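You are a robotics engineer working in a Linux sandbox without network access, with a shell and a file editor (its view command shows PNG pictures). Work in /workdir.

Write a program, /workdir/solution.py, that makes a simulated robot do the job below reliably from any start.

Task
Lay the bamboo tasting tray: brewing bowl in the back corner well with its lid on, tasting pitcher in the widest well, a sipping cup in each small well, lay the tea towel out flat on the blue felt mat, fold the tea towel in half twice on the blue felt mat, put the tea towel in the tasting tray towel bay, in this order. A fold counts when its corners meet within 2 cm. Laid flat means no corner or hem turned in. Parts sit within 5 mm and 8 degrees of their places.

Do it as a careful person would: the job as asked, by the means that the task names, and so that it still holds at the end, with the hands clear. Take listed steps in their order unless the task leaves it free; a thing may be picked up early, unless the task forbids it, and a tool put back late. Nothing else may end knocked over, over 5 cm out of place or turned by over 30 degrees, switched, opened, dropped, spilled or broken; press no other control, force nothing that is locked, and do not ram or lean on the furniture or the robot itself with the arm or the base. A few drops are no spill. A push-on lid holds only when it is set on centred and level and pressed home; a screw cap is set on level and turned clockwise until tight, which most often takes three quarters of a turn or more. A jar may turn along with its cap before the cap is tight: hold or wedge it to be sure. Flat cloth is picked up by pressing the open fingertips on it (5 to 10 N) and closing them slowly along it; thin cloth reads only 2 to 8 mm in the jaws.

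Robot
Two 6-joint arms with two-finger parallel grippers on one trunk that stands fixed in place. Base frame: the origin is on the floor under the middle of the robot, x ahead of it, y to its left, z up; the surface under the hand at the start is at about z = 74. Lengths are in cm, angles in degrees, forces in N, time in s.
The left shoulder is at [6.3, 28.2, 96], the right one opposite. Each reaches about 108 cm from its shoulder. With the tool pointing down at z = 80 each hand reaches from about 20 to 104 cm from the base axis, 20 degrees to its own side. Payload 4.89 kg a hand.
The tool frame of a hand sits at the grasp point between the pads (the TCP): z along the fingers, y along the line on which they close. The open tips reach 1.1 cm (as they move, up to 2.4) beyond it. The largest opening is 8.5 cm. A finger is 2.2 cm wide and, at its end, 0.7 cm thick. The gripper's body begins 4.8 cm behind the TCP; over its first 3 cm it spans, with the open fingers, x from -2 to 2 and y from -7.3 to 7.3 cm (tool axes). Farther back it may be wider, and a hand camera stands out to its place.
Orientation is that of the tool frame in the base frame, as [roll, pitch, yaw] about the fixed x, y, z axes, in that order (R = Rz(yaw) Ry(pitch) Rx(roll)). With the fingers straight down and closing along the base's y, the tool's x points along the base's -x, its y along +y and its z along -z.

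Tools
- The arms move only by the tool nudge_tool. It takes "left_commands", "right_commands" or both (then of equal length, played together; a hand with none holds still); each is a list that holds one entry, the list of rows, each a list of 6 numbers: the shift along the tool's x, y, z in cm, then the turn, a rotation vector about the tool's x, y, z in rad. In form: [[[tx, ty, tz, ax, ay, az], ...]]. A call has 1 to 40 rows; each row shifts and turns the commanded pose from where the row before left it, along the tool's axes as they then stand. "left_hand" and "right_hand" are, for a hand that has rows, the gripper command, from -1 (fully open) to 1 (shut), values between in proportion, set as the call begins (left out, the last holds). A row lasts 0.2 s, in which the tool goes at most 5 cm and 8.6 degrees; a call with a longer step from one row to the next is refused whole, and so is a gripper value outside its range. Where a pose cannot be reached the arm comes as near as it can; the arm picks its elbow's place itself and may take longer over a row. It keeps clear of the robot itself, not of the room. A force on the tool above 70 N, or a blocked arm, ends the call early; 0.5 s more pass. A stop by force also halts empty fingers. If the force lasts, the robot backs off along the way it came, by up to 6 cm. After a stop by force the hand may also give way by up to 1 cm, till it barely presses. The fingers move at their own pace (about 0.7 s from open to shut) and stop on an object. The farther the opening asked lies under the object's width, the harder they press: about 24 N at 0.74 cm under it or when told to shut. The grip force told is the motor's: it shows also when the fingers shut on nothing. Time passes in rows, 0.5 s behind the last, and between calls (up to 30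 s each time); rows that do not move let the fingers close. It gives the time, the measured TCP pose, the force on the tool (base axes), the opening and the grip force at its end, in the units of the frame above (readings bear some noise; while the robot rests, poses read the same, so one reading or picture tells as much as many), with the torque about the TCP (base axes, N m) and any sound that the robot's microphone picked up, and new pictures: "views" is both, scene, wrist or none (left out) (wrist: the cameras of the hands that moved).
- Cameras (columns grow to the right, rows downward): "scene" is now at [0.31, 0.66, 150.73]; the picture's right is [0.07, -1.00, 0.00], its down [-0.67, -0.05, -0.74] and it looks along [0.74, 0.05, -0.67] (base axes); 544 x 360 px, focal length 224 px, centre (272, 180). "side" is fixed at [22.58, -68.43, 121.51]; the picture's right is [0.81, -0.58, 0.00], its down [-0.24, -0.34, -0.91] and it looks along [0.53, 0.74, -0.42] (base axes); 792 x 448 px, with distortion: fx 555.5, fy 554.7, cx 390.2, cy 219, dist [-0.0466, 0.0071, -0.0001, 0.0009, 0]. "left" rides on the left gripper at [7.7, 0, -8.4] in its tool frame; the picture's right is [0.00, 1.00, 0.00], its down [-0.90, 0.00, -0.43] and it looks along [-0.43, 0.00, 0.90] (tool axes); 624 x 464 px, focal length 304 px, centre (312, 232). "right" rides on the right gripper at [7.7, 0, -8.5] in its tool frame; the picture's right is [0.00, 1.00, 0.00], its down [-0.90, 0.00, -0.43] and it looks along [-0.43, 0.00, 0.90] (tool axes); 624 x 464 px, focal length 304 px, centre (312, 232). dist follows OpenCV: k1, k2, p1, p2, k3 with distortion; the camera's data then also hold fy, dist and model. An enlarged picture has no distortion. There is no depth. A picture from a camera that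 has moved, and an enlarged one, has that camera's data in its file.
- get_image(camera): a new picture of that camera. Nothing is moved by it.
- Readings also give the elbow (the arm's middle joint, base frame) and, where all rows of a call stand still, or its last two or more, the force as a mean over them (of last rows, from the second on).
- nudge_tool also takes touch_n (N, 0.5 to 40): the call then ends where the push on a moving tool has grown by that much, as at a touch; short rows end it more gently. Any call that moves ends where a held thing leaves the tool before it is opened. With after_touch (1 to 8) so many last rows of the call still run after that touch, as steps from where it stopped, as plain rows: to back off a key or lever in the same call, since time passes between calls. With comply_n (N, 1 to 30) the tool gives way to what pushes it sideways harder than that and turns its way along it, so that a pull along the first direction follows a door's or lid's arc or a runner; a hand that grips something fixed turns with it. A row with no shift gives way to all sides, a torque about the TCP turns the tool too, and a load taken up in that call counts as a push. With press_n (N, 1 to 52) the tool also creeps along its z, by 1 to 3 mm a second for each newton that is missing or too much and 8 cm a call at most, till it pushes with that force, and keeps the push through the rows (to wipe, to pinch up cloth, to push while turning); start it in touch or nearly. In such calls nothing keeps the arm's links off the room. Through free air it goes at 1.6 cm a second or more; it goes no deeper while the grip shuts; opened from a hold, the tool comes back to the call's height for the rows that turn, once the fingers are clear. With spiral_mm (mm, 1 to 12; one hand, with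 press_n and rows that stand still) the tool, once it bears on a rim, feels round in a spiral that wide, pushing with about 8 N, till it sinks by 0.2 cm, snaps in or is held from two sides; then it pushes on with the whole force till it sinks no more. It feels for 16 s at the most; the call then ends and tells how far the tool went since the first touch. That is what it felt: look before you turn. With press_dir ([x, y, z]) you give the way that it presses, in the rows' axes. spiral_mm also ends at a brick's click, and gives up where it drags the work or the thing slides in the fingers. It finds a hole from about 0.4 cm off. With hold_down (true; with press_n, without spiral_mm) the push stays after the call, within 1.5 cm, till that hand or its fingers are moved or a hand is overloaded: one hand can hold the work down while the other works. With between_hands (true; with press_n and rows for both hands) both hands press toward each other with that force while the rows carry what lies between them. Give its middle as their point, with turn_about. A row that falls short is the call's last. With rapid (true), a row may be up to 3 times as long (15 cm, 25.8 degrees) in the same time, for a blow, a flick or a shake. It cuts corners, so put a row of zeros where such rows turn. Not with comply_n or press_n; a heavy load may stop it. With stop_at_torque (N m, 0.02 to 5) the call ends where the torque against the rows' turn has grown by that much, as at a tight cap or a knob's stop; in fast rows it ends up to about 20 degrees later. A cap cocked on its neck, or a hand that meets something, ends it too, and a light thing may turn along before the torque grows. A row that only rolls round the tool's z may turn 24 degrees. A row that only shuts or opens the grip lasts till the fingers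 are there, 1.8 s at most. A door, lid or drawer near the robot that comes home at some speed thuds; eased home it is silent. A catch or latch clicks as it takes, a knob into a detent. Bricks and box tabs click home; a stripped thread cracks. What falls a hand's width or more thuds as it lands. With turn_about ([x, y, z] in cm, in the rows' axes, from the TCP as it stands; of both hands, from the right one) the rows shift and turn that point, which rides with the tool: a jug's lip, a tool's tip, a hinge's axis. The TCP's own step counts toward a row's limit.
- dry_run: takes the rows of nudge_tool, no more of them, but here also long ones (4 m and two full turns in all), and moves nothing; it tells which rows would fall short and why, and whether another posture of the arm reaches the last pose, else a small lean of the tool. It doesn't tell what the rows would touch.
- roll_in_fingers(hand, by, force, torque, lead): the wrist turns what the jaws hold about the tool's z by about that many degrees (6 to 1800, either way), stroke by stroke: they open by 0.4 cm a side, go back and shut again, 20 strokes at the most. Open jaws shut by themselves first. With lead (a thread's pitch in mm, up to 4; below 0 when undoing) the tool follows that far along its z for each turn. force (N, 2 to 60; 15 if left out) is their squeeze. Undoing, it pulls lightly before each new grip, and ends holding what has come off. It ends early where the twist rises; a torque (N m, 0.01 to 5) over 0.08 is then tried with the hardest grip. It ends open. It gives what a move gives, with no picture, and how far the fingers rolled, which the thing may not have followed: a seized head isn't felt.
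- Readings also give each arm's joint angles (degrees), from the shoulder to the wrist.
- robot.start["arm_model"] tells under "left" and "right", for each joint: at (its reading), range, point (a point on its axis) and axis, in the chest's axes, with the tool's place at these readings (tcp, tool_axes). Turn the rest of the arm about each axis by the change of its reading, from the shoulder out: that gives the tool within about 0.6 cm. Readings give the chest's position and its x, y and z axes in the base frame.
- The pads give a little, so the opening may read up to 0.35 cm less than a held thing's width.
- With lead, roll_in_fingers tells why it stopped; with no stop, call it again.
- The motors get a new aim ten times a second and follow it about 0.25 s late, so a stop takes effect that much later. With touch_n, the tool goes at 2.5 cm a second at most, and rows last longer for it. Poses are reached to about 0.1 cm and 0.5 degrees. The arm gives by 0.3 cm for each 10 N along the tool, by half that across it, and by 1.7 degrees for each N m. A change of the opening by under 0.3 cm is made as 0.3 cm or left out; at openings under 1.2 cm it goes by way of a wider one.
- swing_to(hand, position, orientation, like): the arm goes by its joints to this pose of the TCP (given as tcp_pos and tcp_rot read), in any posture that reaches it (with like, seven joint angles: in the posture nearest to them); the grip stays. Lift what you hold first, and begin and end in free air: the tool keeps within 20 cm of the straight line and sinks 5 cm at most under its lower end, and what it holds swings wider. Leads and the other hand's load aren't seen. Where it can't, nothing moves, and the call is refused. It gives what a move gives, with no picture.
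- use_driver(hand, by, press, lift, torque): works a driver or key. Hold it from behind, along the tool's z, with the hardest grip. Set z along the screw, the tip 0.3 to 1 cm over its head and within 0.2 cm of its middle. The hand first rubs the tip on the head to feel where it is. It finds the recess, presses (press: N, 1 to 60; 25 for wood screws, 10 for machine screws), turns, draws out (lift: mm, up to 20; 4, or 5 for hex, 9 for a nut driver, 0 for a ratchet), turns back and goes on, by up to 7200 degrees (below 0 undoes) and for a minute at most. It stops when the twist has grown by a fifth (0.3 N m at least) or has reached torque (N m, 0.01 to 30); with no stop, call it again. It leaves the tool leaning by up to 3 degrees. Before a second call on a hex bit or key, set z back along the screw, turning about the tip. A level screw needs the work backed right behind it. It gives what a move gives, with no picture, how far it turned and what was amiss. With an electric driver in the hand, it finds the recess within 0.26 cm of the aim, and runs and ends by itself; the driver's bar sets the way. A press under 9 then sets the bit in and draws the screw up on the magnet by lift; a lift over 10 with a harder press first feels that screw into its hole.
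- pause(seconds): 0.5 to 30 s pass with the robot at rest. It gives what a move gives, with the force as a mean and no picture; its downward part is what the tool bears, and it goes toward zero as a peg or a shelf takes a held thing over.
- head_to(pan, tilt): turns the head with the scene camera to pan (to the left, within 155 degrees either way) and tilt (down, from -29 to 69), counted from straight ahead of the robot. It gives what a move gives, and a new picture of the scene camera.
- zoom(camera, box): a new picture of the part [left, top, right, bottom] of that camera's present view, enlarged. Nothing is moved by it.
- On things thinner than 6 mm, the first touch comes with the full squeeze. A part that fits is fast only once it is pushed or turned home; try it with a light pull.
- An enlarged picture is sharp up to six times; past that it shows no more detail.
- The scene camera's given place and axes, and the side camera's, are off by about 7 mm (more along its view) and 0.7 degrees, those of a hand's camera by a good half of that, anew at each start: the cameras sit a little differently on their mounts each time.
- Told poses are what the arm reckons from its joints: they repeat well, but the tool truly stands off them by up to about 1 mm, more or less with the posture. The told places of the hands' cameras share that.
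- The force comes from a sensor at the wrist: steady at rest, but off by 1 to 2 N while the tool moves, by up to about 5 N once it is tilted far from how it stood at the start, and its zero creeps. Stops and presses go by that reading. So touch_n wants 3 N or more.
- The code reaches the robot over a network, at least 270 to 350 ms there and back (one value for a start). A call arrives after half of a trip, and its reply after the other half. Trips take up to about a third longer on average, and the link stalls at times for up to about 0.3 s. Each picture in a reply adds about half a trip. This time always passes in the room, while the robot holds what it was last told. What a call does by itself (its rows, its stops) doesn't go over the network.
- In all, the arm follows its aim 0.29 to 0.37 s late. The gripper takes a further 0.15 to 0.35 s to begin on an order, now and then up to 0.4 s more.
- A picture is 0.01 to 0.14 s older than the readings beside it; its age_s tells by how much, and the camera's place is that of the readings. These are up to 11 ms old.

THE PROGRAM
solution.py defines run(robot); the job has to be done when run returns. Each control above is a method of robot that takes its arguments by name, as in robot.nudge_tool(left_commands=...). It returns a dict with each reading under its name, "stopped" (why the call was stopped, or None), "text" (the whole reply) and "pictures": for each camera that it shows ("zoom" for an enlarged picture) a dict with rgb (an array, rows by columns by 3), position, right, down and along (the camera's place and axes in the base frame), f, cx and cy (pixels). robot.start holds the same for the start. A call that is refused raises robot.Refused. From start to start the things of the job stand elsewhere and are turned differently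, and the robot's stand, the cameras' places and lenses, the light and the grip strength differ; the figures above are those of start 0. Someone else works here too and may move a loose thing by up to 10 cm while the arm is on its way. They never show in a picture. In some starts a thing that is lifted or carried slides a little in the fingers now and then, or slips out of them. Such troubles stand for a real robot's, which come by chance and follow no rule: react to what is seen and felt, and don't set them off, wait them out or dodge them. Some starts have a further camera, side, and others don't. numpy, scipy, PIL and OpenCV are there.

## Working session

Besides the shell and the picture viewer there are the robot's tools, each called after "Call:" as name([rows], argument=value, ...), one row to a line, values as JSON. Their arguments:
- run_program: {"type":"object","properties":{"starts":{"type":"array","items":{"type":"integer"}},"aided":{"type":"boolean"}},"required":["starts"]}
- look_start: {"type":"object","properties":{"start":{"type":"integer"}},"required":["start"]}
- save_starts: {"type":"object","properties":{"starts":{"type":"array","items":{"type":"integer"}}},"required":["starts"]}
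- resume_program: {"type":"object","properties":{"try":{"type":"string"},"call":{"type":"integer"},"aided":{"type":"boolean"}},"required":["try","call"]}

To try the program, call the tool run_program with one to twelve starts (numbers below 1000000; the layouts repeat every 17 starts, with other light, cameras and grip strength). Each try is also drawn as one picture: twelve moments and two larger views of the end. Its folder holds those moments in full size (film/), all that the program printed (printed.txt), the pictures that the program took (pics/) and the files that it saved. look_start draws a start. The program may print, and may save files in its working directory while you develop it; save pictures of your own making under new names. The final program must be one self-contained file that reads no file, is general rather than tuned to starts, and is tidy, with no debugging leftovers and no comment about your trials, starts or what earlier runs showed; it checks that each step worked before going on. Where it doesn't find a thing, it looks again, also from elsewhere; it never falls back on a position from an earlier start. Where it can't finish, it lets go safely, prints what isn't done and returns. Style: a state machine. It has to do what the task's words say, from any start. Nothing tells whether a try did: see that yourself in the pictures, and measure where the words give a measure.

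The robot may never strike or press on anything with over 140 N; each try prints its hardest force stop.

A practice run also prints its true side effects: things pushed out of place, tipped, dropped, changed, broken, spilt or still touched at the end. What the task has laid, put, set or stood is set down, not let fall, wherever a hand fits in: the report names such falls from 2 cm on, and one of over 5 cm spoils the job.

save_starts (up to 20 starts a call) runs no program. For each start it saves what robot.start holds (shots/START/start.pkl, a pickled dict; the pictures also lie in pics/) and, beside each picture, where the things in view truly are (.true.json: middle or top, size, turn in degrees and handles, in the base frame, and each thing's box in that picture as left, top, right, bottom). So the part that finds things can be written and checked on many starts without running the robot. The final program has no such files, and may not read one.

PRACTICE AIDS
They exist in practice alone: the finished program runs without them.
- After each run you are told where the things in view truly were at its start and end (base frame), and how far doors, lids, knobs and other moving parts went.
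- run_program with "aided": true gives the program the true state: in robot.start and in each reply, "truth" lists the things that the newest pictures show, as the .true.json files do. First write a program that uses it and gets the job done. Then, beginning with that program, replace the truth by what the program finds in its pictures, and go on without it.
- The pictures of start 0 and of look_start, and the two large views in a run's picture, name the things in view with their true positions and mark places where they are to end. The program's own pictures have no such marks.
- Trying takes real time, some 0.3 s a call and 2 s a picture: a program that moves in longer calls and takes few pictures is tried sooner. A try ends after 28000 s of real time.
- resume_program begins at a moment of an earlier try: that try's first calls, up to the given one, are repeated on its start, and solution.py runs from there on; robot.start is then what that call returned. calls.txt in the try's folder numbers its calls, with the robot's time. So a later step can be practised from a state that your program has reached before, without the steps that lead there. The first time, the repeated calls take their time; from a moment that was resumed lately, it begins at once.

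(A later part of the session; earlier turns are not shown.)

View /workdir/out/m.png

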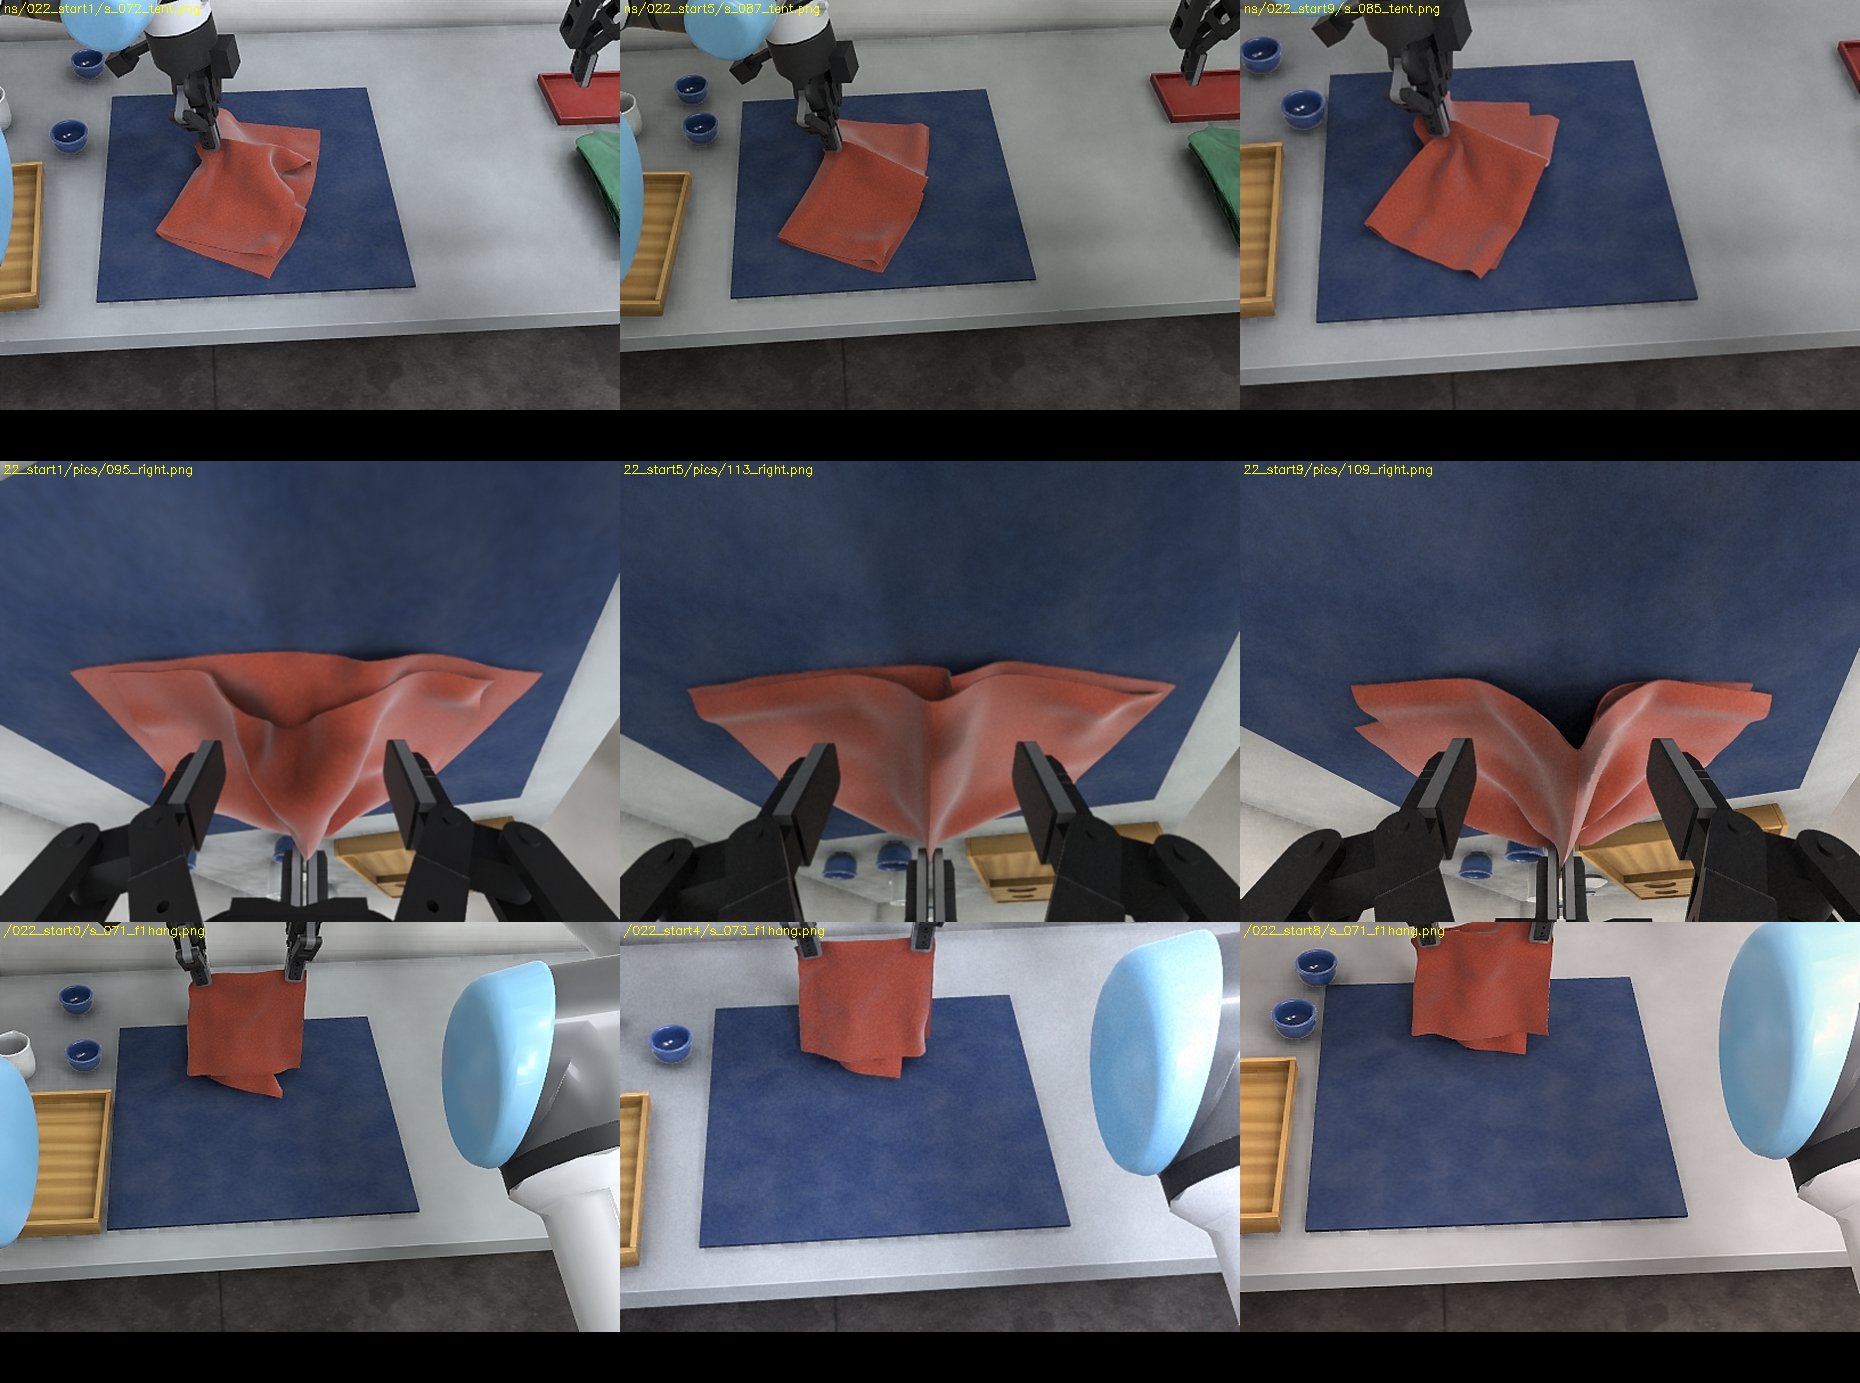

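```bash
cd /workdir; ls; ls runs | tail -5; wc -l src/*.py dev/*.py
```

```text
__pycache__
dev
out
pics
runs
shots
solution.py
src
start0
tools
022_start5
022_start6
022_start7
022_start8
022_start9
   129 src/p0_geometry.py
   267 src/p1_robot.py
    54 src/p2_mat.py
   243 src/p3_tray.py
   111 src/p4_serve.py
   110 src/p5_towel.py
   199 src/p6_cloth.py
   238 src/p8_job.py
   132 dev/base.py
    32 dev/common.py
    54 dev/data.py
    41 dev/dbg.py
    19 dev/e1.py
    75 dev/e10.py
    18 dev/e11.py
    40 dev/e12.py
    64 dev/e13.py
    41 dev/e14.py
    17 dev/e2.py
    34 dev/e3.py
    21 dev/e4.py
    23 dev/e5.py
    46 dev/e6.py
    22 dev/e7.py
    18 dev/e8.py
    19 dev/e9.py
   232 dev/p6_flip.py
    26 dev/tw.py
  2325 total
```

```bash
cd /workdir; cat src/p0_geometry.py src/p1_robot.py
```

```text
"""Lay the bamboo tasting tray, then spread, fold and stow the tea towel.

Lengths are in cm, angles in degrees, places in the robot's base frame.
"""
from collections import Counter
from dataclasses import dataclass, replace
from functools import cached_property
from itertools import combinations, permutations, product

import cv2
import numpy as np
from scipy import ndimage
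from scipy.optimize import least_squares
from scipy.spatial.transform import Rotation

HANDS = ("left", "right")
SIDE = {"left": 1.0, "right": -1.0}
UP = np.array([0.0, 0.0, 1.0])
FINGERS_DOWN = np.diag([-1.0, 1.0, -1.0])
TABLE_Z = 74.0
MAX_OPENING = 8.5
MAT_Z = TABLE_Z + 0.4
# The table top's extent about the middle of the mat, and how far the walls stand off it.
TABLE_FRONT, TABLE_BACK, TABLE_LEFT = -22.5, 32.5, 63.5
WALL_GAP = 1.7

# Colours as hue, spread of the hue and least saturation.
BLUE = (222, 25, 0.25)
BAMBOO = (36, 13, 0.28)
RED = (5, 17, 0.30)


class Trouble(Exception):
    """A step cannot be carried out."""


# ---------------------------------------------------------------- geometry

def unit(v):
    v = np.asarray(v, float)
    return v / max(np.linalg.norm(v), 1e-9)


def dist(a, b):
    return float(np.linalg.norm(np.asarray(a, float) - b))


def heading(v):
    return float(np.degrees(np.arctan2(v[1], v[0])))


def direction(angle):
    return np.array([np.cos(np.radians(angle)), np.sin(np.radians(angle))])


def wrap(angle, period=360.0):
    return (angle + period / 2) % period - period / 2


def lifted(xy, z):
    """Points of the plane, put at height z."""
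    xy = np.asarray(xy, float)[..., :2]
    return np.concatenate([xy, np.broadcast_to(z, xy.shape[:-1])[..., None]], -1)


def turn(axis, angle):
    return Rotation.from_rotvec(unit(axis) * np.radians(angle)).as_matrix()


def tool_down(yaw=0.0, lean=0.0):
    """Fingers down and closing across the heading yaw; a positive lean points them along it."""
    return turn(UP, yaw) @ turn((0, -1, 0), lean) @ FINGERS_DOWN


def tip_reach(opening):
    """How far the fingertips stand beyond the TCP."""
    return 2.4 - 5.7 * (1 - np.sqrt(1 - ((opening / 2 - 0.55) / 5.7) ** 2))


def gripper_points(position, rotation, opening):
    """Points on the outside of the fingers, the gripper's body and the camera."""
    tip, pad = tip_reach(opening), opening / 2
    profile = [(1.1, pad, tip), (1.1, pad + 0.7, tip), (1.1, pad + 0.9, tip - 1.5), (1.1, pad + 1.3, tip - 3),
               (1.6, pad + 2.8, tip - 4.5), (2.0, pad + 3.1, -4.8), (2.0, pad / 2, -4.8), (10.0, 2.2, -8.0)]
    local = [(x * across, y * side, z) for x, y, z in profile for across in (-1, 0, 1) for side in (-1, 1)
             if x < 5 or across > 0]
    return position + np.array(local) @ rotation.T


def beads(a, b, radius, count):
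    """A capsule as rows of x, y, z, radius."""
    return np.column_stack([np.linspace(a, b, count), np.full(count, radius)])


def gap(first, second):
    """The least clearance between two sets of spheres."""
    apart = np.linalg.norm(first[:, None, :3] - second[None, :, :3], axis=-1)
    return float((apart - first[:, None, 3] - second[None, :, 3]).min())


@dataclass
class Rect:
    """A rectangle in the plane; size[0] runs along the heading yaw."""
    centre: np.ndarray
    yaw: float
    size: np.ndarray

    @classmethod
    def around(cls, points):
        """The smallest rectangle round the points, with its yaw within 45 degrees of straight ahead."""
        centre, size, angle = cv2.minAreaRect(np.asarray(points, np.float32))
        yaw = wrap(angle, 90.0)
        return cls(np.array(centre), yaw, np.array(size if round((angle - yaw) / 90) % 2 == 0 else size[::-1]))

    @property
    def axes(self):
        return np.array([direction(self.yaw), direction(self.yaw + 90)])

    def at(self, *local):
        return self.centre + np.array(local) @ self.axes

    def local(self, points):
        return (np.asarray(points, float)[..., :2] - self.centre) @ self.axes.T

    def outside(self, points):
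        """How far the points lie outside the rectangle; negative inside."""
        return (np.abs(self.local(points)) - self.size / 2).max(-1)




# ---------------------------------------------------------------- arms and cameras

class Arm:
    """Closed-form kinematics of one arm, in the elbow-up posture that it starts in."""

    def __init__(self, start, hand):
        model = start["arm_model"][hand]
        point, axis = np.array(model["point"]), np.array(model["axis"])
        self.base = point[0] + start["chest position"]
        self.side = SIDE[hand]
        across = axis[1]

        def in_plane(v):
            return np.linalg.norm(v - across * (v @ across))

        self.upper = in_plane(point[3] - point[1])
        self.fore = in_plane(point[4] - point[3])
        self.offset = abs((point[5] - point[0]) @ across)
        self.wrist_link = abs((point[6] - point[5]) @ axis[5])
        self.tool_link = abs((model["tcp"] - point[5]) @ axis[6])

    def solve(self, position, rotation):
        """The joints' places for a tool pose, the reach left over and the wrist's roll."""
        wrist = position - self.tool_link * rotation[:, 2]
        flat = (wrist - self.base)[:2]
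        swing = np.degrees(np.arcsin(min(1.0, self.offset / np.linalg.norm(flat))))
        ahead = lifted(direction(heading(flat) + self.side * swing), 0.0)
        left = np.cross(UP, ahead)
        link = unit(np.cross(rotation[:, 2], left))
        knuckle = wrist - self.wrist_link * link
        end = knuckle + self.side * self.offset * left
        span = dist(end, self.base)
        along = (span ** 2 + self.upper ** 2 - self.fore ** 2) / (2 * span)
        chord = unit(end - self.base)
        rise = np.sqrt(max(self.upper ** 2 - along ** 2, 0.0))
        return dict(wrist=wrist, knuckle=knuckle, end=end, outward=self.side * left,
                    elbow=self.base + along * chord + rise * np.cross(chord, left),
                    spare=self.upper + self.fore - span,
                    roll=np.degrees(np.arctan2(rotation[:, 1] @ link, -rotation[:, 0] @ link)))

    def reaches(self, position, rotation):
        joints = self.solve(position, rotation)
        return joints["spare"] > 0.3 and abs(joints["roll"]) < 171

    def blendable(self, position, rotation):
        """A pose as place, yaw and lean, so that blends of two never wind the wrist past its stop."""
        *_, z, w = Rotation.from_matrix(rotation @ FINGERS_DOWN).as_quat()
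        ahead = heading(position - self.base) + 10 * self.side
        yaw = ahead + wrap(np.degrees(2 * np.arctan2(z, w)) - ahead)
        lean = Rotation.from_matrix(turn(UP, -yaw) @ rotation @ FINGERS_DOWN).as_rotvec()
        return np.r_[position, np.radians(yaw), lean[:2]]

    @staticmethod
    def unblended(numbers):
        spin = Rotation.from_rotvec(numbers[3] * UP) * Rotation.from_rotvec([*numbers[4:], 0.0])
        return numbers[:3], spin.as_matrix() @ FINGERS_DOWN

    def spheres(self, position, rotation):
        """The forearm, the wrist, the gripper's body and the camera."""
        j = self.solve(position, rotation)
        link = unit(j["wrist"] - j["knuckle"])

        def on_tool(*local):
            return position + rotation @ local

        return np.vstack([
            beads(j["elbow"], j["elbow"] - 14 * j["outward"], 5.8, 3),
            beads(j["elbow"], j["end"], 4.2, 9),
            beads(j["end"] + 2 * j["outward"], j["knuckle"], 4.2, 5),
            beads(j["knuckle"] - 2 * link, j["wrist"], 4.2, 4),
            beads(j["wrist"] - 2 * rotation[:, 2], on_tool(0, 0, -11), 4.3, 5),
            beads(on_tool(0, -4.5, -6), on_tool(0, 4.5, -6), 2.6, 4),
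            beads(on_tool(8, 0, -9.5), on_tool(8, 0, -9.5), 3.0, 1)])


def white_balance(rgb):
    """Gains that make the pale, bright parts of a picture grey."""
    colours = rgb[::4, ::4].reshape(-1, 3) + 1.0
    pale = colours[colours.min(1) > 0.68 * colours.max(1)]
    if len(pale) < 200:
        return np.ones(3)
    pale = pale[pale.sum(1) >= np.percentile(pale.sum(1), 60)]
    return 1 / np.median(pale / pale.mean(1, keepdims=True), 0)


@dataclass
class View:
    """A picture with the pose and the lens of its camera."""
    rgb: np.ndarray
    position: np.ndarray
    axes: np.ndarray
    focal: float
    centre: np.ndarray
    clear: np.ndarray

    @classmethod
    def of(cls, picture, gains):
        axes = np.column_stack([picture["right"], picture["down"], picture["along"]])
        rgb = (picture["rgb"] * gains / 255).astype(np.float32)
        return cls(rgb, np.array(picture["position"], float), Rotation.from_matrix(axes).as_matrix(),
                   picture["f"], np.array([picture["cx"], picture["cy"]]), np.ones(rgb.shape[:2], np.float32))

    def without_fingers(self, position, rotation, opening=MAX_OPENING):
        """The same picture with the gripper marked as hiding what lies behind it."""
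        clear = self.clear.copy()
        tip, pad = tip_reach(opening), opening / 2
        boxes = [((-2.0, 2.0), (-7.6, 7.6), (-6.5, -4.7))]
        for side in (-1, 1):
            boxes.append(((-1.35, 1.35), (side * (pad - 0.2), side * (pad + 1.0)), (-3.5, tip + 0.25)))
            boxes.append(((-1.7, 1.7), (side * (pad - 0.5), side * (pad + 3.3)), (-5.0, tip - 4.1)))
        for box in boxes:
            corners = self.project(position + np.array(list(product(*box))) @ rotation.T)
            cv2.fillConvexPoly(clear, cv2.convexHull(np.clip(corners, -9999, 9999).astype(np.int32)), 0.0)
        return replace(self, clear=clear)

    @cached_property
    def hsv(self):
        return cv2.cvtColor(cv2.GaussianBlur(self.rgb, (0, 0), 0.8), cv2.COLOR_RGB2HSV)

    def coloured(self, colour):
        """1 where the picture shows that colour, else 0."""
        hue, spread, saturation = colour
        return ((np.abs(wrap(self.hsv[..., 0] - hue)) < spread) & (self.hsv[..., 1] > saturation)
                & (self.hsv[..., 2] > 0.07)).astype(np.float32)

    def shifted(self, error):
        """The same picture with a mounting error (cm and rad, in the camera's axes) taken out."""
        return replace(self, position=self.position + self.axes @ error[:3],
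                       axes=self.axes @ Rotation.from_rotvec(error[3:6]).as_matrix())

    def project(self, points):
        local = (np.asarray(points, float) - self.position) @ self.axes
        return self.centre + self.focal * local[..., :2] / np.maximum(local[..., 2:], 1e-3)

    def rays(self, pixels):
        return lifted((np.asarray(pixels, float) - self.centre) / self.focal, 1.0) @ self.axes.T

    def on_plane(self, pixels, z):
        rays = self.rays(pixels)
        return (self.position + rays * (z - self.position[2]) / rays[..., 2:])[..., :2]

    def sample(self, image, points, outside=0.0):
        """The values of an image of this view's size at a 2-D array of points."""
        uv = np.clip(self.project(points) - 0.5, -9, 9999).astype(np.float32)
        return cv2.remap(image, uv[..., 0], uv[..., 1], cv2.INTER_LINEAR,
                         borderMode=cv2.BORDER_CONSTANT, borderValue=(outside,) * 3)


class Body:
    """The robot's controls in terms of poses in the base frame. A path is a list of (position, rotation)."""

    def __init__(self, robot):
        self.robot = robot
        self.state = robot.start
        self.arm = {hand: Arm(robot.start, hand) for hand in HANDS}
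        self.camera_error = {hand: np.zeros(6) for hand in HANDS}
        self.gains = {name: white_balance(picture["rgb"]) for name, picture in robot.start["pictures"].items()}
        self.walls = np.full(2, np.inf)

    def position(self, hand):
        return np.array(self.state[hand + "_tcp_pos"], float)

    def rotation(self, hand):
        return Rotation.from_euler("xyz", self.state[hand + "_tcp_rot"], degrees=True).as_matrix()

    def pose(self, hand):
        return self.position(hand), self.rotation(hand)

    def opening(self, hand):
        return self.state[hand + "_grip_width"]

    def squeeze(self, hand):
        return self.state[hand + "_finger_force"]

    def force(self, hand):
        return np.array(self.state.get(hand + "_mean force", self.state[hand + "_ft_force"]), float)

    def look(self, hand):
        picture = self.robot.get_image(camera=hand)["pictures"][hand]
        view = View.of(picture, self.gains[hand]).shifted(self.camera_error[hand])
        return view.without_fingers(*self.pose(hand), self.opening(hand))

    def room(self, poses):
        """The least clearance of the arms from the walls and from each other; negative if out of reach."""
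        if not all(self.arm[hand].reaches(*pose) for hand, pose in poses.items()):
            return -9.0
        balls = {hand: self.arm[hand].spheres(*poses.get(hand, self.pose(hand))) for hand in HANDS}
        return min(gap(*balls.values()), *((self.walls - balls[hand][:, :2] - balls[hand][:, 3:]).min()
                                           for hand in poses))

    def steps(self, paths, step=4.5, start=None):
        """The poses, row by row, that take the hands along their paths in step with each other."""
        now = {hand: self.arm[hand].blendable(*(start[hand] if start else self.pose(hand))) for hand in paths}
        steps = []
        for goals in zip(*paths.values()):
            ends = {hand: self.arm[hand].blendable(*goal) for hand, goal in zip(paths, goals)}
            legs = [ends[hand] - now[hand] for hand in paths]
            count = max(max(np.linalg.norm(leg[:3]) / step, (abs(leg[3]) + np.linalg.norm(leg[4:])) / 0.148)
                        for leg in legs)
            for share in np.linspace(0, 1, int(count) + 2)[1:]:
                steps.append({hand: Arm.unblended(now[hand] + share * leg) for hand, leg in zip(paths, legs)})
            now = ends
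        return steps

    def is_free(self, paths, start=None):
        return all(self.room(poses) > 0.3 for poses in self.steps(paths, start=start))

    def move(self, paths, step=4.5, opening=None, settle=0, **options):
        """Follow the paths; gives the reason if the hands did not get to their ends."""
        rows = {hand: [] for hand in paths}
        last = {hand: self.pose(hand) for hand in paths}
        for poses in self.steps(paths, step):
            for hand, (position, rotation) in poses.items():
                before, axes = last[hand]
                rows[hand].append([*((position - before) @ axes).tolist(),
                                   *Rotation.from_matrix(axes.T @ rotation).as_rotvec().tolist()])
            last = poses
        rows = {hand: part + [[0.0] * 6] * settle for hand, part in rows.items()}
        for first in range(0, len(next(iter(rows.values()))), 40):
            call = {hand + "_commands": [part[first:first + 40]] for hand, part in rows.items()}
            if opening is not None and first == 0:
                call.update({hand + "_hand": float(1 - 2 * opening / MAX_OPENING) for hand in rows})
            self.state = self.robot.nudge_tool(**call, **options)
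            if self.state["stopped"]:
                return self.state["stopped"]
        if "press_n" not in options and any(
                dist(self.position(hand), position) > 1.0 or np.trace(self.rotation(hand).T @ rotation) < 2.99
                for hand, (position, rotation) in last.items()):
            return "the arm fell short"
        return None

    def go(self, paths, **options):
        """A move through free air, which has to be possible and to arrive."""
        if not self.is_free(paths):
            raise Trouble("no free way for the arm")
        reason = self.move(paths, **options)
        if reason:
            raise Trouble(reason)

    def travel(self, hand, pose, **options):
        """Go to a pose above the table, by way of open space where the straight way is not free."""
        here, base = self.pose(hand), self.arm[hand].base
        z = max(here[0][2], pose[0][2], TABLE_Z + 20)
        ways = [[pose]]
        for hub in (lifted(base[:2] + 72 * unit((pose[0] - base)[:2]), z), np.array([68.0, 24.0 * SIDE[hand], z])):
            ways += [[(hub, here[1]), (hub, pose[1]), pose], [(hub, tool_down()), (hub, pose[1]), pose]]
        self.go({hand: next((way for way in ways if self.is_free({hand: way})), ways[0])}, **options)

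    def travel_both(self, poses, **options):
        """Both hands go to poses above the table: together if they can, else one makes way for the other."""
        if self.is_free({hand: [pose] for hand, pose in poses.items()}):
            return self.go({hand: [pose] for hand, pose in poses.items()}, **options)
        for hand in sorted(HANDS, key=lambda hand: -SIDE[hand] * self.position(hand)[1]):
            self.travel(hand, (np.array([64.0, 40.0 * SIDE[hand], TABLE_Z + 28]), tool_down()), **options)
        for hand, pose in poses.items():
            self.travel(hand, pose, **options)

    def hold(self, hands, rows=1, **options):
        """Rows that stand still, for working the fingers or pressing."""
        return self.move({hand: [] for hand in hands}, settle=rows, **options)

    def shift(self, hands, by, **options):
        return self.move({hand: [(self.position(hand) + by, self.rotation(hand))] for hand in hands}, **options)
```

```bash
cd /workdir; cat src/p5_towel.py src/p6_cloth.py
```

```text
# ---------------------------------------------------------------- seeing the towel

TOWEL_SIZE = np.array([27.4, 29.6])


@dataclass
class Corner:
    """A tip of the towel's outline, the two ways along the outline, and how likely it is a free corner."""
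    point: np.ndarray
    onward: np.ndarray
    back: np.ndarray
    score: float
    index: int = 0
    features: tuple = ()


def outward(onward):
    """The normal that points out of an anticlockwise outline."""
    return np.array([onward[1], -onward[0]])


class Towel:
    """The towel's anticlockwise outline, from pictures taken from above."""
    STEP = 0.25

    def __init__(self, views, near, z=MAT_Z + 0.15):
        self.patch = patch = Patch(near, 36.0, 0.12)
        clear = np.array([patch.seen(view, view.clear, z) > 0.99 for view in views])
        red = np.array([patch.seen(view, view.coloured(RED), z) > 0.5 for view in views])
        mask = ndimage.binary_closing((red | ~clear).all(0) & clear.any(0), iterations=2)
        labels, count = ndimage.label(ndimage.binary_opening(ndimage.binary_fill_holes(mask), iterations=2))
        blots = [blot for blot in (labels == k + 1 for k in range(count)) if blot.sum() * patch.step ** 2 > 80]
        if not blots:
            raise Trouble("the towel is not to be seen")
        self.mask = mask = min(blots, key=lambda blot: dist(patch.points[blot].mean(0), near))
        self.area = mask.sum() * patch.step ** 2
        self.whole = (ndimage.binary_dilation(mask, iterations=4) & ~ndimage.binary_erosion(clear.any(0))).sum() < 30
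        self.centre = patch.points[mask].mean(0)
        self.shades = [np.where(seen & mask, np.log(patch.seen(view, view.rgb, z).mean(-1) + 0.02), np.nan)
                       for view, seen in zip(views, clear)]
        pixels = max(cv2.findContours(mask.T.astype(np.uint8), cv2.RETR_EXTERNAL, cv2.CHAIN_APPROX_NONE)[0], key=len)
        loop = ndimage.gaussian_filter1d(patch.place(pixels[:, 0]), 1.5, axis=0, mode="wrap")
        if cv2.contourArea(loop.astype(np.float32), oriented=True) < 0:
            loop = loop[::-1]
        way = np.r_[0, np.cumsum(np.linalg.norm(np.roll(loop, -1, 0) - loop, axis=1))]
        self.outline = np.column_stack([np.interp(np.arange(0, way[-1], self.STEP), way[:-1], part, period=way[-1])
                                        for part in loop.T])
        self.box = Rect.around(self.outline)

    def rim(self, point, normal):
        """The point, moved along the normal onto the outline close to it; None if there is none."""
        offsets = self.outline - point
        beyond = offsets @ normal
        close = (np.abs(offsets @ outward(normal)) < 1.1) & (np.abs(beyond) < 3.5)
        return point + np.percentile(beyond[close], 80) * normal if close.any() else None

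    @cached_property
    def corners(self):
        """The outline's tips."""
        points = self.outline @ (1, 1j)
        bend = np.angle((np.roll(points, -8) - points) / (points - np.roll(points, 8)), deg=True)
        tips = np.nonzero((bend > 30) & (bend == ndimage.maximum_filter1d(bend, 17, mode="wrap")))[0]
        return [replace(self.corner(np.roll(points, -tip)), index=tip) for tip in tips]

    def corner(self, points):
        """Judge the tip at the first of these points: a free corner is square, sharp, straight and evenly lit."""
        arms, middles, wobble = [], [], 0.0
        for arm in (points[3:20], points[-3:-20:-1]):
            along = np.polyfit(np.arange(len(arm)), arm, 1)[0]
            arms.append(along / abs(along))
            middles.append(arm.mean())
            wobble += ((arm - arm.mean()) / arms[-1]).imag.std()
        angle = np.angle(arms[1] / arms[0], deg=True) % 360
        meet = middles[0] + arms[0] * ((middles[1] - middles[0]) / arms[1]).imag / (arms[0] / arms[1]).imag
        blunt = abs(meet - points[0])
        point, onward, back = (np.array([v.real, v.imag]) for v in (meet if blunt < 0.6 else points[0], *arms))
        inside = (np.linalg.norm(self.patch.points - point, axis=-1) < 5) & self.inner
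        patches = [shade[inside][np.isfinite(shade[inside])] for shade in self.shades]
        uneven = max([np.ptp(np.percentile(values, (2, 98))) for values in patches if len(values) > 20], default=1.0)
        score = np.exp(-((angle - 90) / 25) ** 2 - (wobble / 0.3) ** 2 - (blunt / 1.2) ** 2 - (uneven / 0.5) ** 2)
        return Corner(point, onward, back, score, 0, (angle, wobble, blunt, uneven))

    @cached_property
    def inner(self):
        return ndimage.binary_erosion(self.mask, iterations=3)

    def hems(self):
        """Pairs of tips in anticlockwise order, each with the likelihood that they are the ends of one hem."""
        pairs = []
        for first, second in permutations(self.corners, 2):
            span = dist(first.point, second.point)
            way = (second.index - first.index) % len(self.outline) * self.STEP
            if 13 < span < TOWEL_SIZE[1] + 1.5 and way < len(self.outline) * self.STEP / 2:
                shape = (max(TOWEL_SIZE[0] - span, 0) / 9) ** 2 + ((way - span) / 6) ** 2
                pairs.append(((first.score + 0.08) * (second.score + 0.08) * np.exp(-shape), first, second))
        return sorted(pairs, key=lambda pair: -pair[0])

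    @cached_property
    def quad(self):
        """The outline's points that lie farthest into the corners of its box, anticlockwise from the far right."""
        return np.array([self.outline[np.argmax(self.box.local(self.outline) @ signs)]
                         for signs in ((1, -1), (1, 1), (-1, 1), (-1, -1))])

    @cached_property
    def sides(self):
        return np.linalg.norm(np.roll(self.quad, -1, 0) - self.quad, axis=1)

    def bluntness(self):
        return np.array([min(self.corners, key=lambda corner: dist(corner.point, point)).features[2] for point in self.quad])

# ---------------------------------------------------------------- handling the towel

PINCH_FORCE = 7.0
HEM_OPENING, HEM_INSET = 3.6, 0.8
FOLD_INSET = 1.6
PINCH_ALONG = 1.6
RELEASE_OPENING = 5.5
LAY_HEIGHT = 1.4
FLIP_WORTH = 0.25
FOLD_HEIGHT, FOLD_LEAN = 1.2, 20.0


def by_tips(tips, rotation, opening=0.0):
    """The tool's pose that puts the fingertips at a point."""
    return tips - tip_reach(opening) * rotation[:, 2], rotation


def as_paths(stations):
    """A list of poses for each hand, from a list of stations that each give all hands' poses."""
    return {hand: [station[hand] for station in stations] for hand in stations[0]}


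def all_raised(poses, by):
    return {hand: raised(pose, by) for hand, pose in poses.items()}


def splay(span):
    """How far hands that close together lean apart, to leave room for the wrists."""
    return max(14.5 - span, 0.0) * 2.0


@dataclass
class Pinch:
    """Where a hand takes the cloth: the middle between the fingertips and the heading across which they close."""
    point: np.ndarray
    yaw: float
    pose: tuple
    opening: float


class Cloth:
    """Looking at the towel, pinching it and moving it, with one hand or both."""

    def __init__(self, body, mat):
        self.body, self.mat = body, mat

    def tips(self, hand):
        position, rotation = self.body.pose(hand)
        return position + tip_reach(self.body.opening(hand)) * rotation[:, 2]

    def reaching(self, hand, tips, rotation):
        """The pose with shut fingertips at a point, leaning away from the arm's base as far as it has to."""
        arm = self.body.arm[hand]
        axis = np.cross(lifted(tips - arm.base, 0.0), UP)
        poses = (by_tips(tips, turn(axis, lean) @ rotation) for lean in range(0, 50, 2))
        return next((pose for pose in poses if arm.solve(*pose)["spare"] > 1.2), by_tips(tips, rotation))

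    def look(self, near, z=MAT_Z + 0.15):
        """The towel as both hands see it from either side of a place."""
        body = self.body
        x, y = min(near[0], self.mat.centre[0]) - 2, near[1]
        poses = {hand: self.reaching(hand, np.array([x, y + 11 * SIDE[hand], TABLE_Z + 27]), tool_down(-90 * SIDE[hand]))
                 for hand in HANDS}
        body.travel_both(poses, opening=MAX_OPENING, settle=1)
        self.views = [body.look(hand) for hand in HANDS]
        return Towel(self.views, near, z)

    # ---- pinching

    def pinch_on_rim(self, hand, towel, point, normal, yaw, opening, inset, best_lean=0.0):
        """Open fingertips that far inside the cloth's rim, closing across the heading yaw; None if out of reach."""
        arm, rim = self.body.arm[hand], towel.rim(point, normal)
        if rim is None:
            return None
        point = rim - inset * normal
        z = MAT_Z if self.mat.outside(point) < 1 else TABLE_Z
        for lean in sorted(range(-36, 37, 2), key=lambda lean: abs(lean - best_lean)):
            rotation = tool_down(yaw, lean)
            pose = by_tips(lifted(point, z + 1.1 * abs(rotation[2, 0])), rotation, opening)
            if all(arm.reaches(*raised(pose, by)) for by in (-0.5, 5.0)) and arm.solve(*pose)["spare"] > 0.7:
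                return Pinch(point, yaw, pose, opening)
        return None

    def take(self, pinches):
        """Press the open fingertips on the cloth and close them along it."""
        body, hands = self.body, list(pinches)
        body.move({hand: [raised(pinch.pose, 0.5)] for hand, pinch in pinches.items()}, step=0.5, touch_n=4)
        for _ in range(3):
            body.hold(hands, rows=4, press_n=PINCH_FORCE)
            if all(body.force(hand)[2] > PINCH_FORCE / 2 for hand in hands):
                break
        body.hold(hands, rows=2, opening=0.0, press_n=PINCH_FORCE)
        body.shift(hands, 0.6 * UP, step=0.4)
        for hand in hands:
            if self.holds(hand) and body.squeeze(hand) < 12:
                body.hold([hand], opening=body.opening(hand) + 0.35)
                body.hold([hand], rows=2, opening=0.0)
        if not all(self.holds(hand) for hand in hands):
            raise Trouble("the fingers did not catch the towel")

    def holds(self, hand):
        return 0.05 < self.body.opening(hand) < 2.5 and self.body.squeeze(hand) > 1.5

    def carry(self, stations, step=2.2, settle=1):
        self.body.go(as_paths(stations), step=step, settle=settle)
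        if not all(self.holds(hand) for hand in stations[0]):
            raise Trouble("the towel has left the fingers")

    def release(self, hands, away=np.zeros(3)):
        body = self.body
        body.hold(hands, rows=2, opening=RELEASE_OPENING)
        body.move({hand: [(body.position(hand) + by, body.rotation(hand)) for by in (away + UP, away + 8 * UP)]
                   for hand in hands}, step=2.0)

    # ---- spreading

    def abreast(self, middle, z, span, turns, line=90.0, lean=0.0):
        """Both hands on a line of that heading from the right hand to the left one, leaning about it."""
        along = direction(line)
        return {hand: self.reaching(hand, lifted(middle + SIDE[hand] * span / 2 * along, MAT_Z + z),
                                    turn(lifted(along, 0.0), lean) @ tool_down(line + turns[hand], splay(span)))
                for hand in HANDS}

    def lift_stations(self, pinches, turns):
        left, right = (pinches[hand].point for hand in HANDS)
        middle, span, line = (left + right) / 2, dist(left, right) - 0.5, heading(left - right)
        return [self.abreast(middle + share * (self.mat.centre - middle), 6 + 25 * share, span, turns,
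                             line + share * wrap(90 - line)) for share in np.linspace(0, 1, 5)]

    def lay_stations(self, span, turns):
        """The hanging towel touches down beyond the mat's middle and is drawn out towards the robot."""
        return [self.abreast(self.mat.centre + (x, 0), z, span, turns)
                for x, z in ((22, 29), (17, 23), (-10.5, 5), (-14.2, LAY_HEIGHT))]

    def plan_spread(self, towel, shunned=()):
        """The best hem to lift the towel by, as each hand's pinch and its turn against the hem."""
        best = (0.0, None, None)
        for merit, first, second in towel.hems():
            ends = [(first.point + PINCH_ALONG * first.onward, outward(first.onward), heading(first.onward)),
                    (second.point + PINCH_ALONG * second.back, -outward(second.back), heading(second.back))]
            for flipped, halves in product((False, True), product((0, 180), repeat=2)):
                worth = merit * (FLIP_WORTH if flipped else 1.0) * 0.97 ** (sum(halves) / 180)
                if worth <= best[0]:
                    continue
                pinches = {hand: self.pinch_on_rim(hand, towel, point, normal, yaw + half, HEM_OPENING, HEM_INSET)
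                           for hand, (point, normal, yaw), half in zip(HANDS, ends[::-1] if flipped else ends, halves)}
                if None in pinches.values():
                    continue
                turns = {"left": 180 + halves[0], "right": halves[1]}
                poses = {hand: pinch.pose for hand, pinch in pinches.items()}
                stations = [poses, *self.lift_stations(pinches, turns), *self.lay_stations(26.0, turns)]
                if self.body.is_free(as_paths(stations), start=all_raised(poses, 5)):
                    best = (worth, pinches, turns)
        if best[1] is None:
            raise Trouble("no way to take the towel")
        return best[1:]

    def pull(self):
        """How hard the towel draws the hands together."""
        self.body.hold(HANDS, rows=3)
        return (self.body.force("right") - self.body.force("left"))[1] / 2

    def stretch(self, turns):
        """Part the hands till the hem between them is just taut; gives their distance."""
        span, slack = dist(self.tips("left"), self.tips("right")), self.pull()
        while span < 31:
            span += 1.0
            self.carry([self.abreast(self.mat.centre, 31, span, turns)], step=0.4, settle=0)
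            pull = self.pull() - slack
            if pull > 0.9:
                return span - pull / 2.2
        return span

    # ---- folding

    def plan_fold(self, towel, side, turns, opening):
        """Pinches at both ends of the line from the middle of a side of the towel to the middle of the opposite one."""
        corners = np.roll(towel.quad, -side, 0)
        ends = {"left": corners[:2].mean(0), "right": corners[2:].mean(0)}
        line = heading(ends["left"] - ends["right"])
        pinches = {hand: self.pinch_on_rim(hand, towel, end, SIDE[hand] * direction(line), line + turns[hand], opening,
                                           FOLD_INSET, splay(dist(*ends.values()) - 2 * FOLD_INSET))
                   for hand, end in ends.items()}
        if None in pinches.values():
            raise Trouble("the towel is out of reach")
        return pinches

    def drape_stations(self, ends, turns, drop, goal, line, way, floor=MAT_Z):
        """Lift the towel by its fold line till it hangs, and draw it down sideways so that the line ends at the goal."""
        left, right = (ends[hand] for hand in HANDS)
        middle, span, start = (left + right)[:2] / 2, dist(left, right) - 0.3, heading(left - right)
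        ahead, top = way * direction(line - 90), floor - MAT_Z + drop + 2.0
        above = goal - (drop + 5) * ahead
        stations = [self.abreast(middle, z, span, turns, start) for z in (max(end[2] for end in ends.values()) - MAT_Z + 1, top)]
        stations += [self.abreast(middle + share * (above - middle), top, span, turns, start + share * wrap(line - start))
                     for share in (0.25, 0.5, 0.75, 1.0)]
        return stations + [self.abreast(goal - back * ahead, floor - MAT_Z + z, span, turns, line, way * share * FOLD_LEAN)
                           for back, z, share in ((drop + 1, drop - 1.0, 0.0), (3.5, 3.5, 1.0), (0.0, FOLD_HEIGHT, 1.0))]
```

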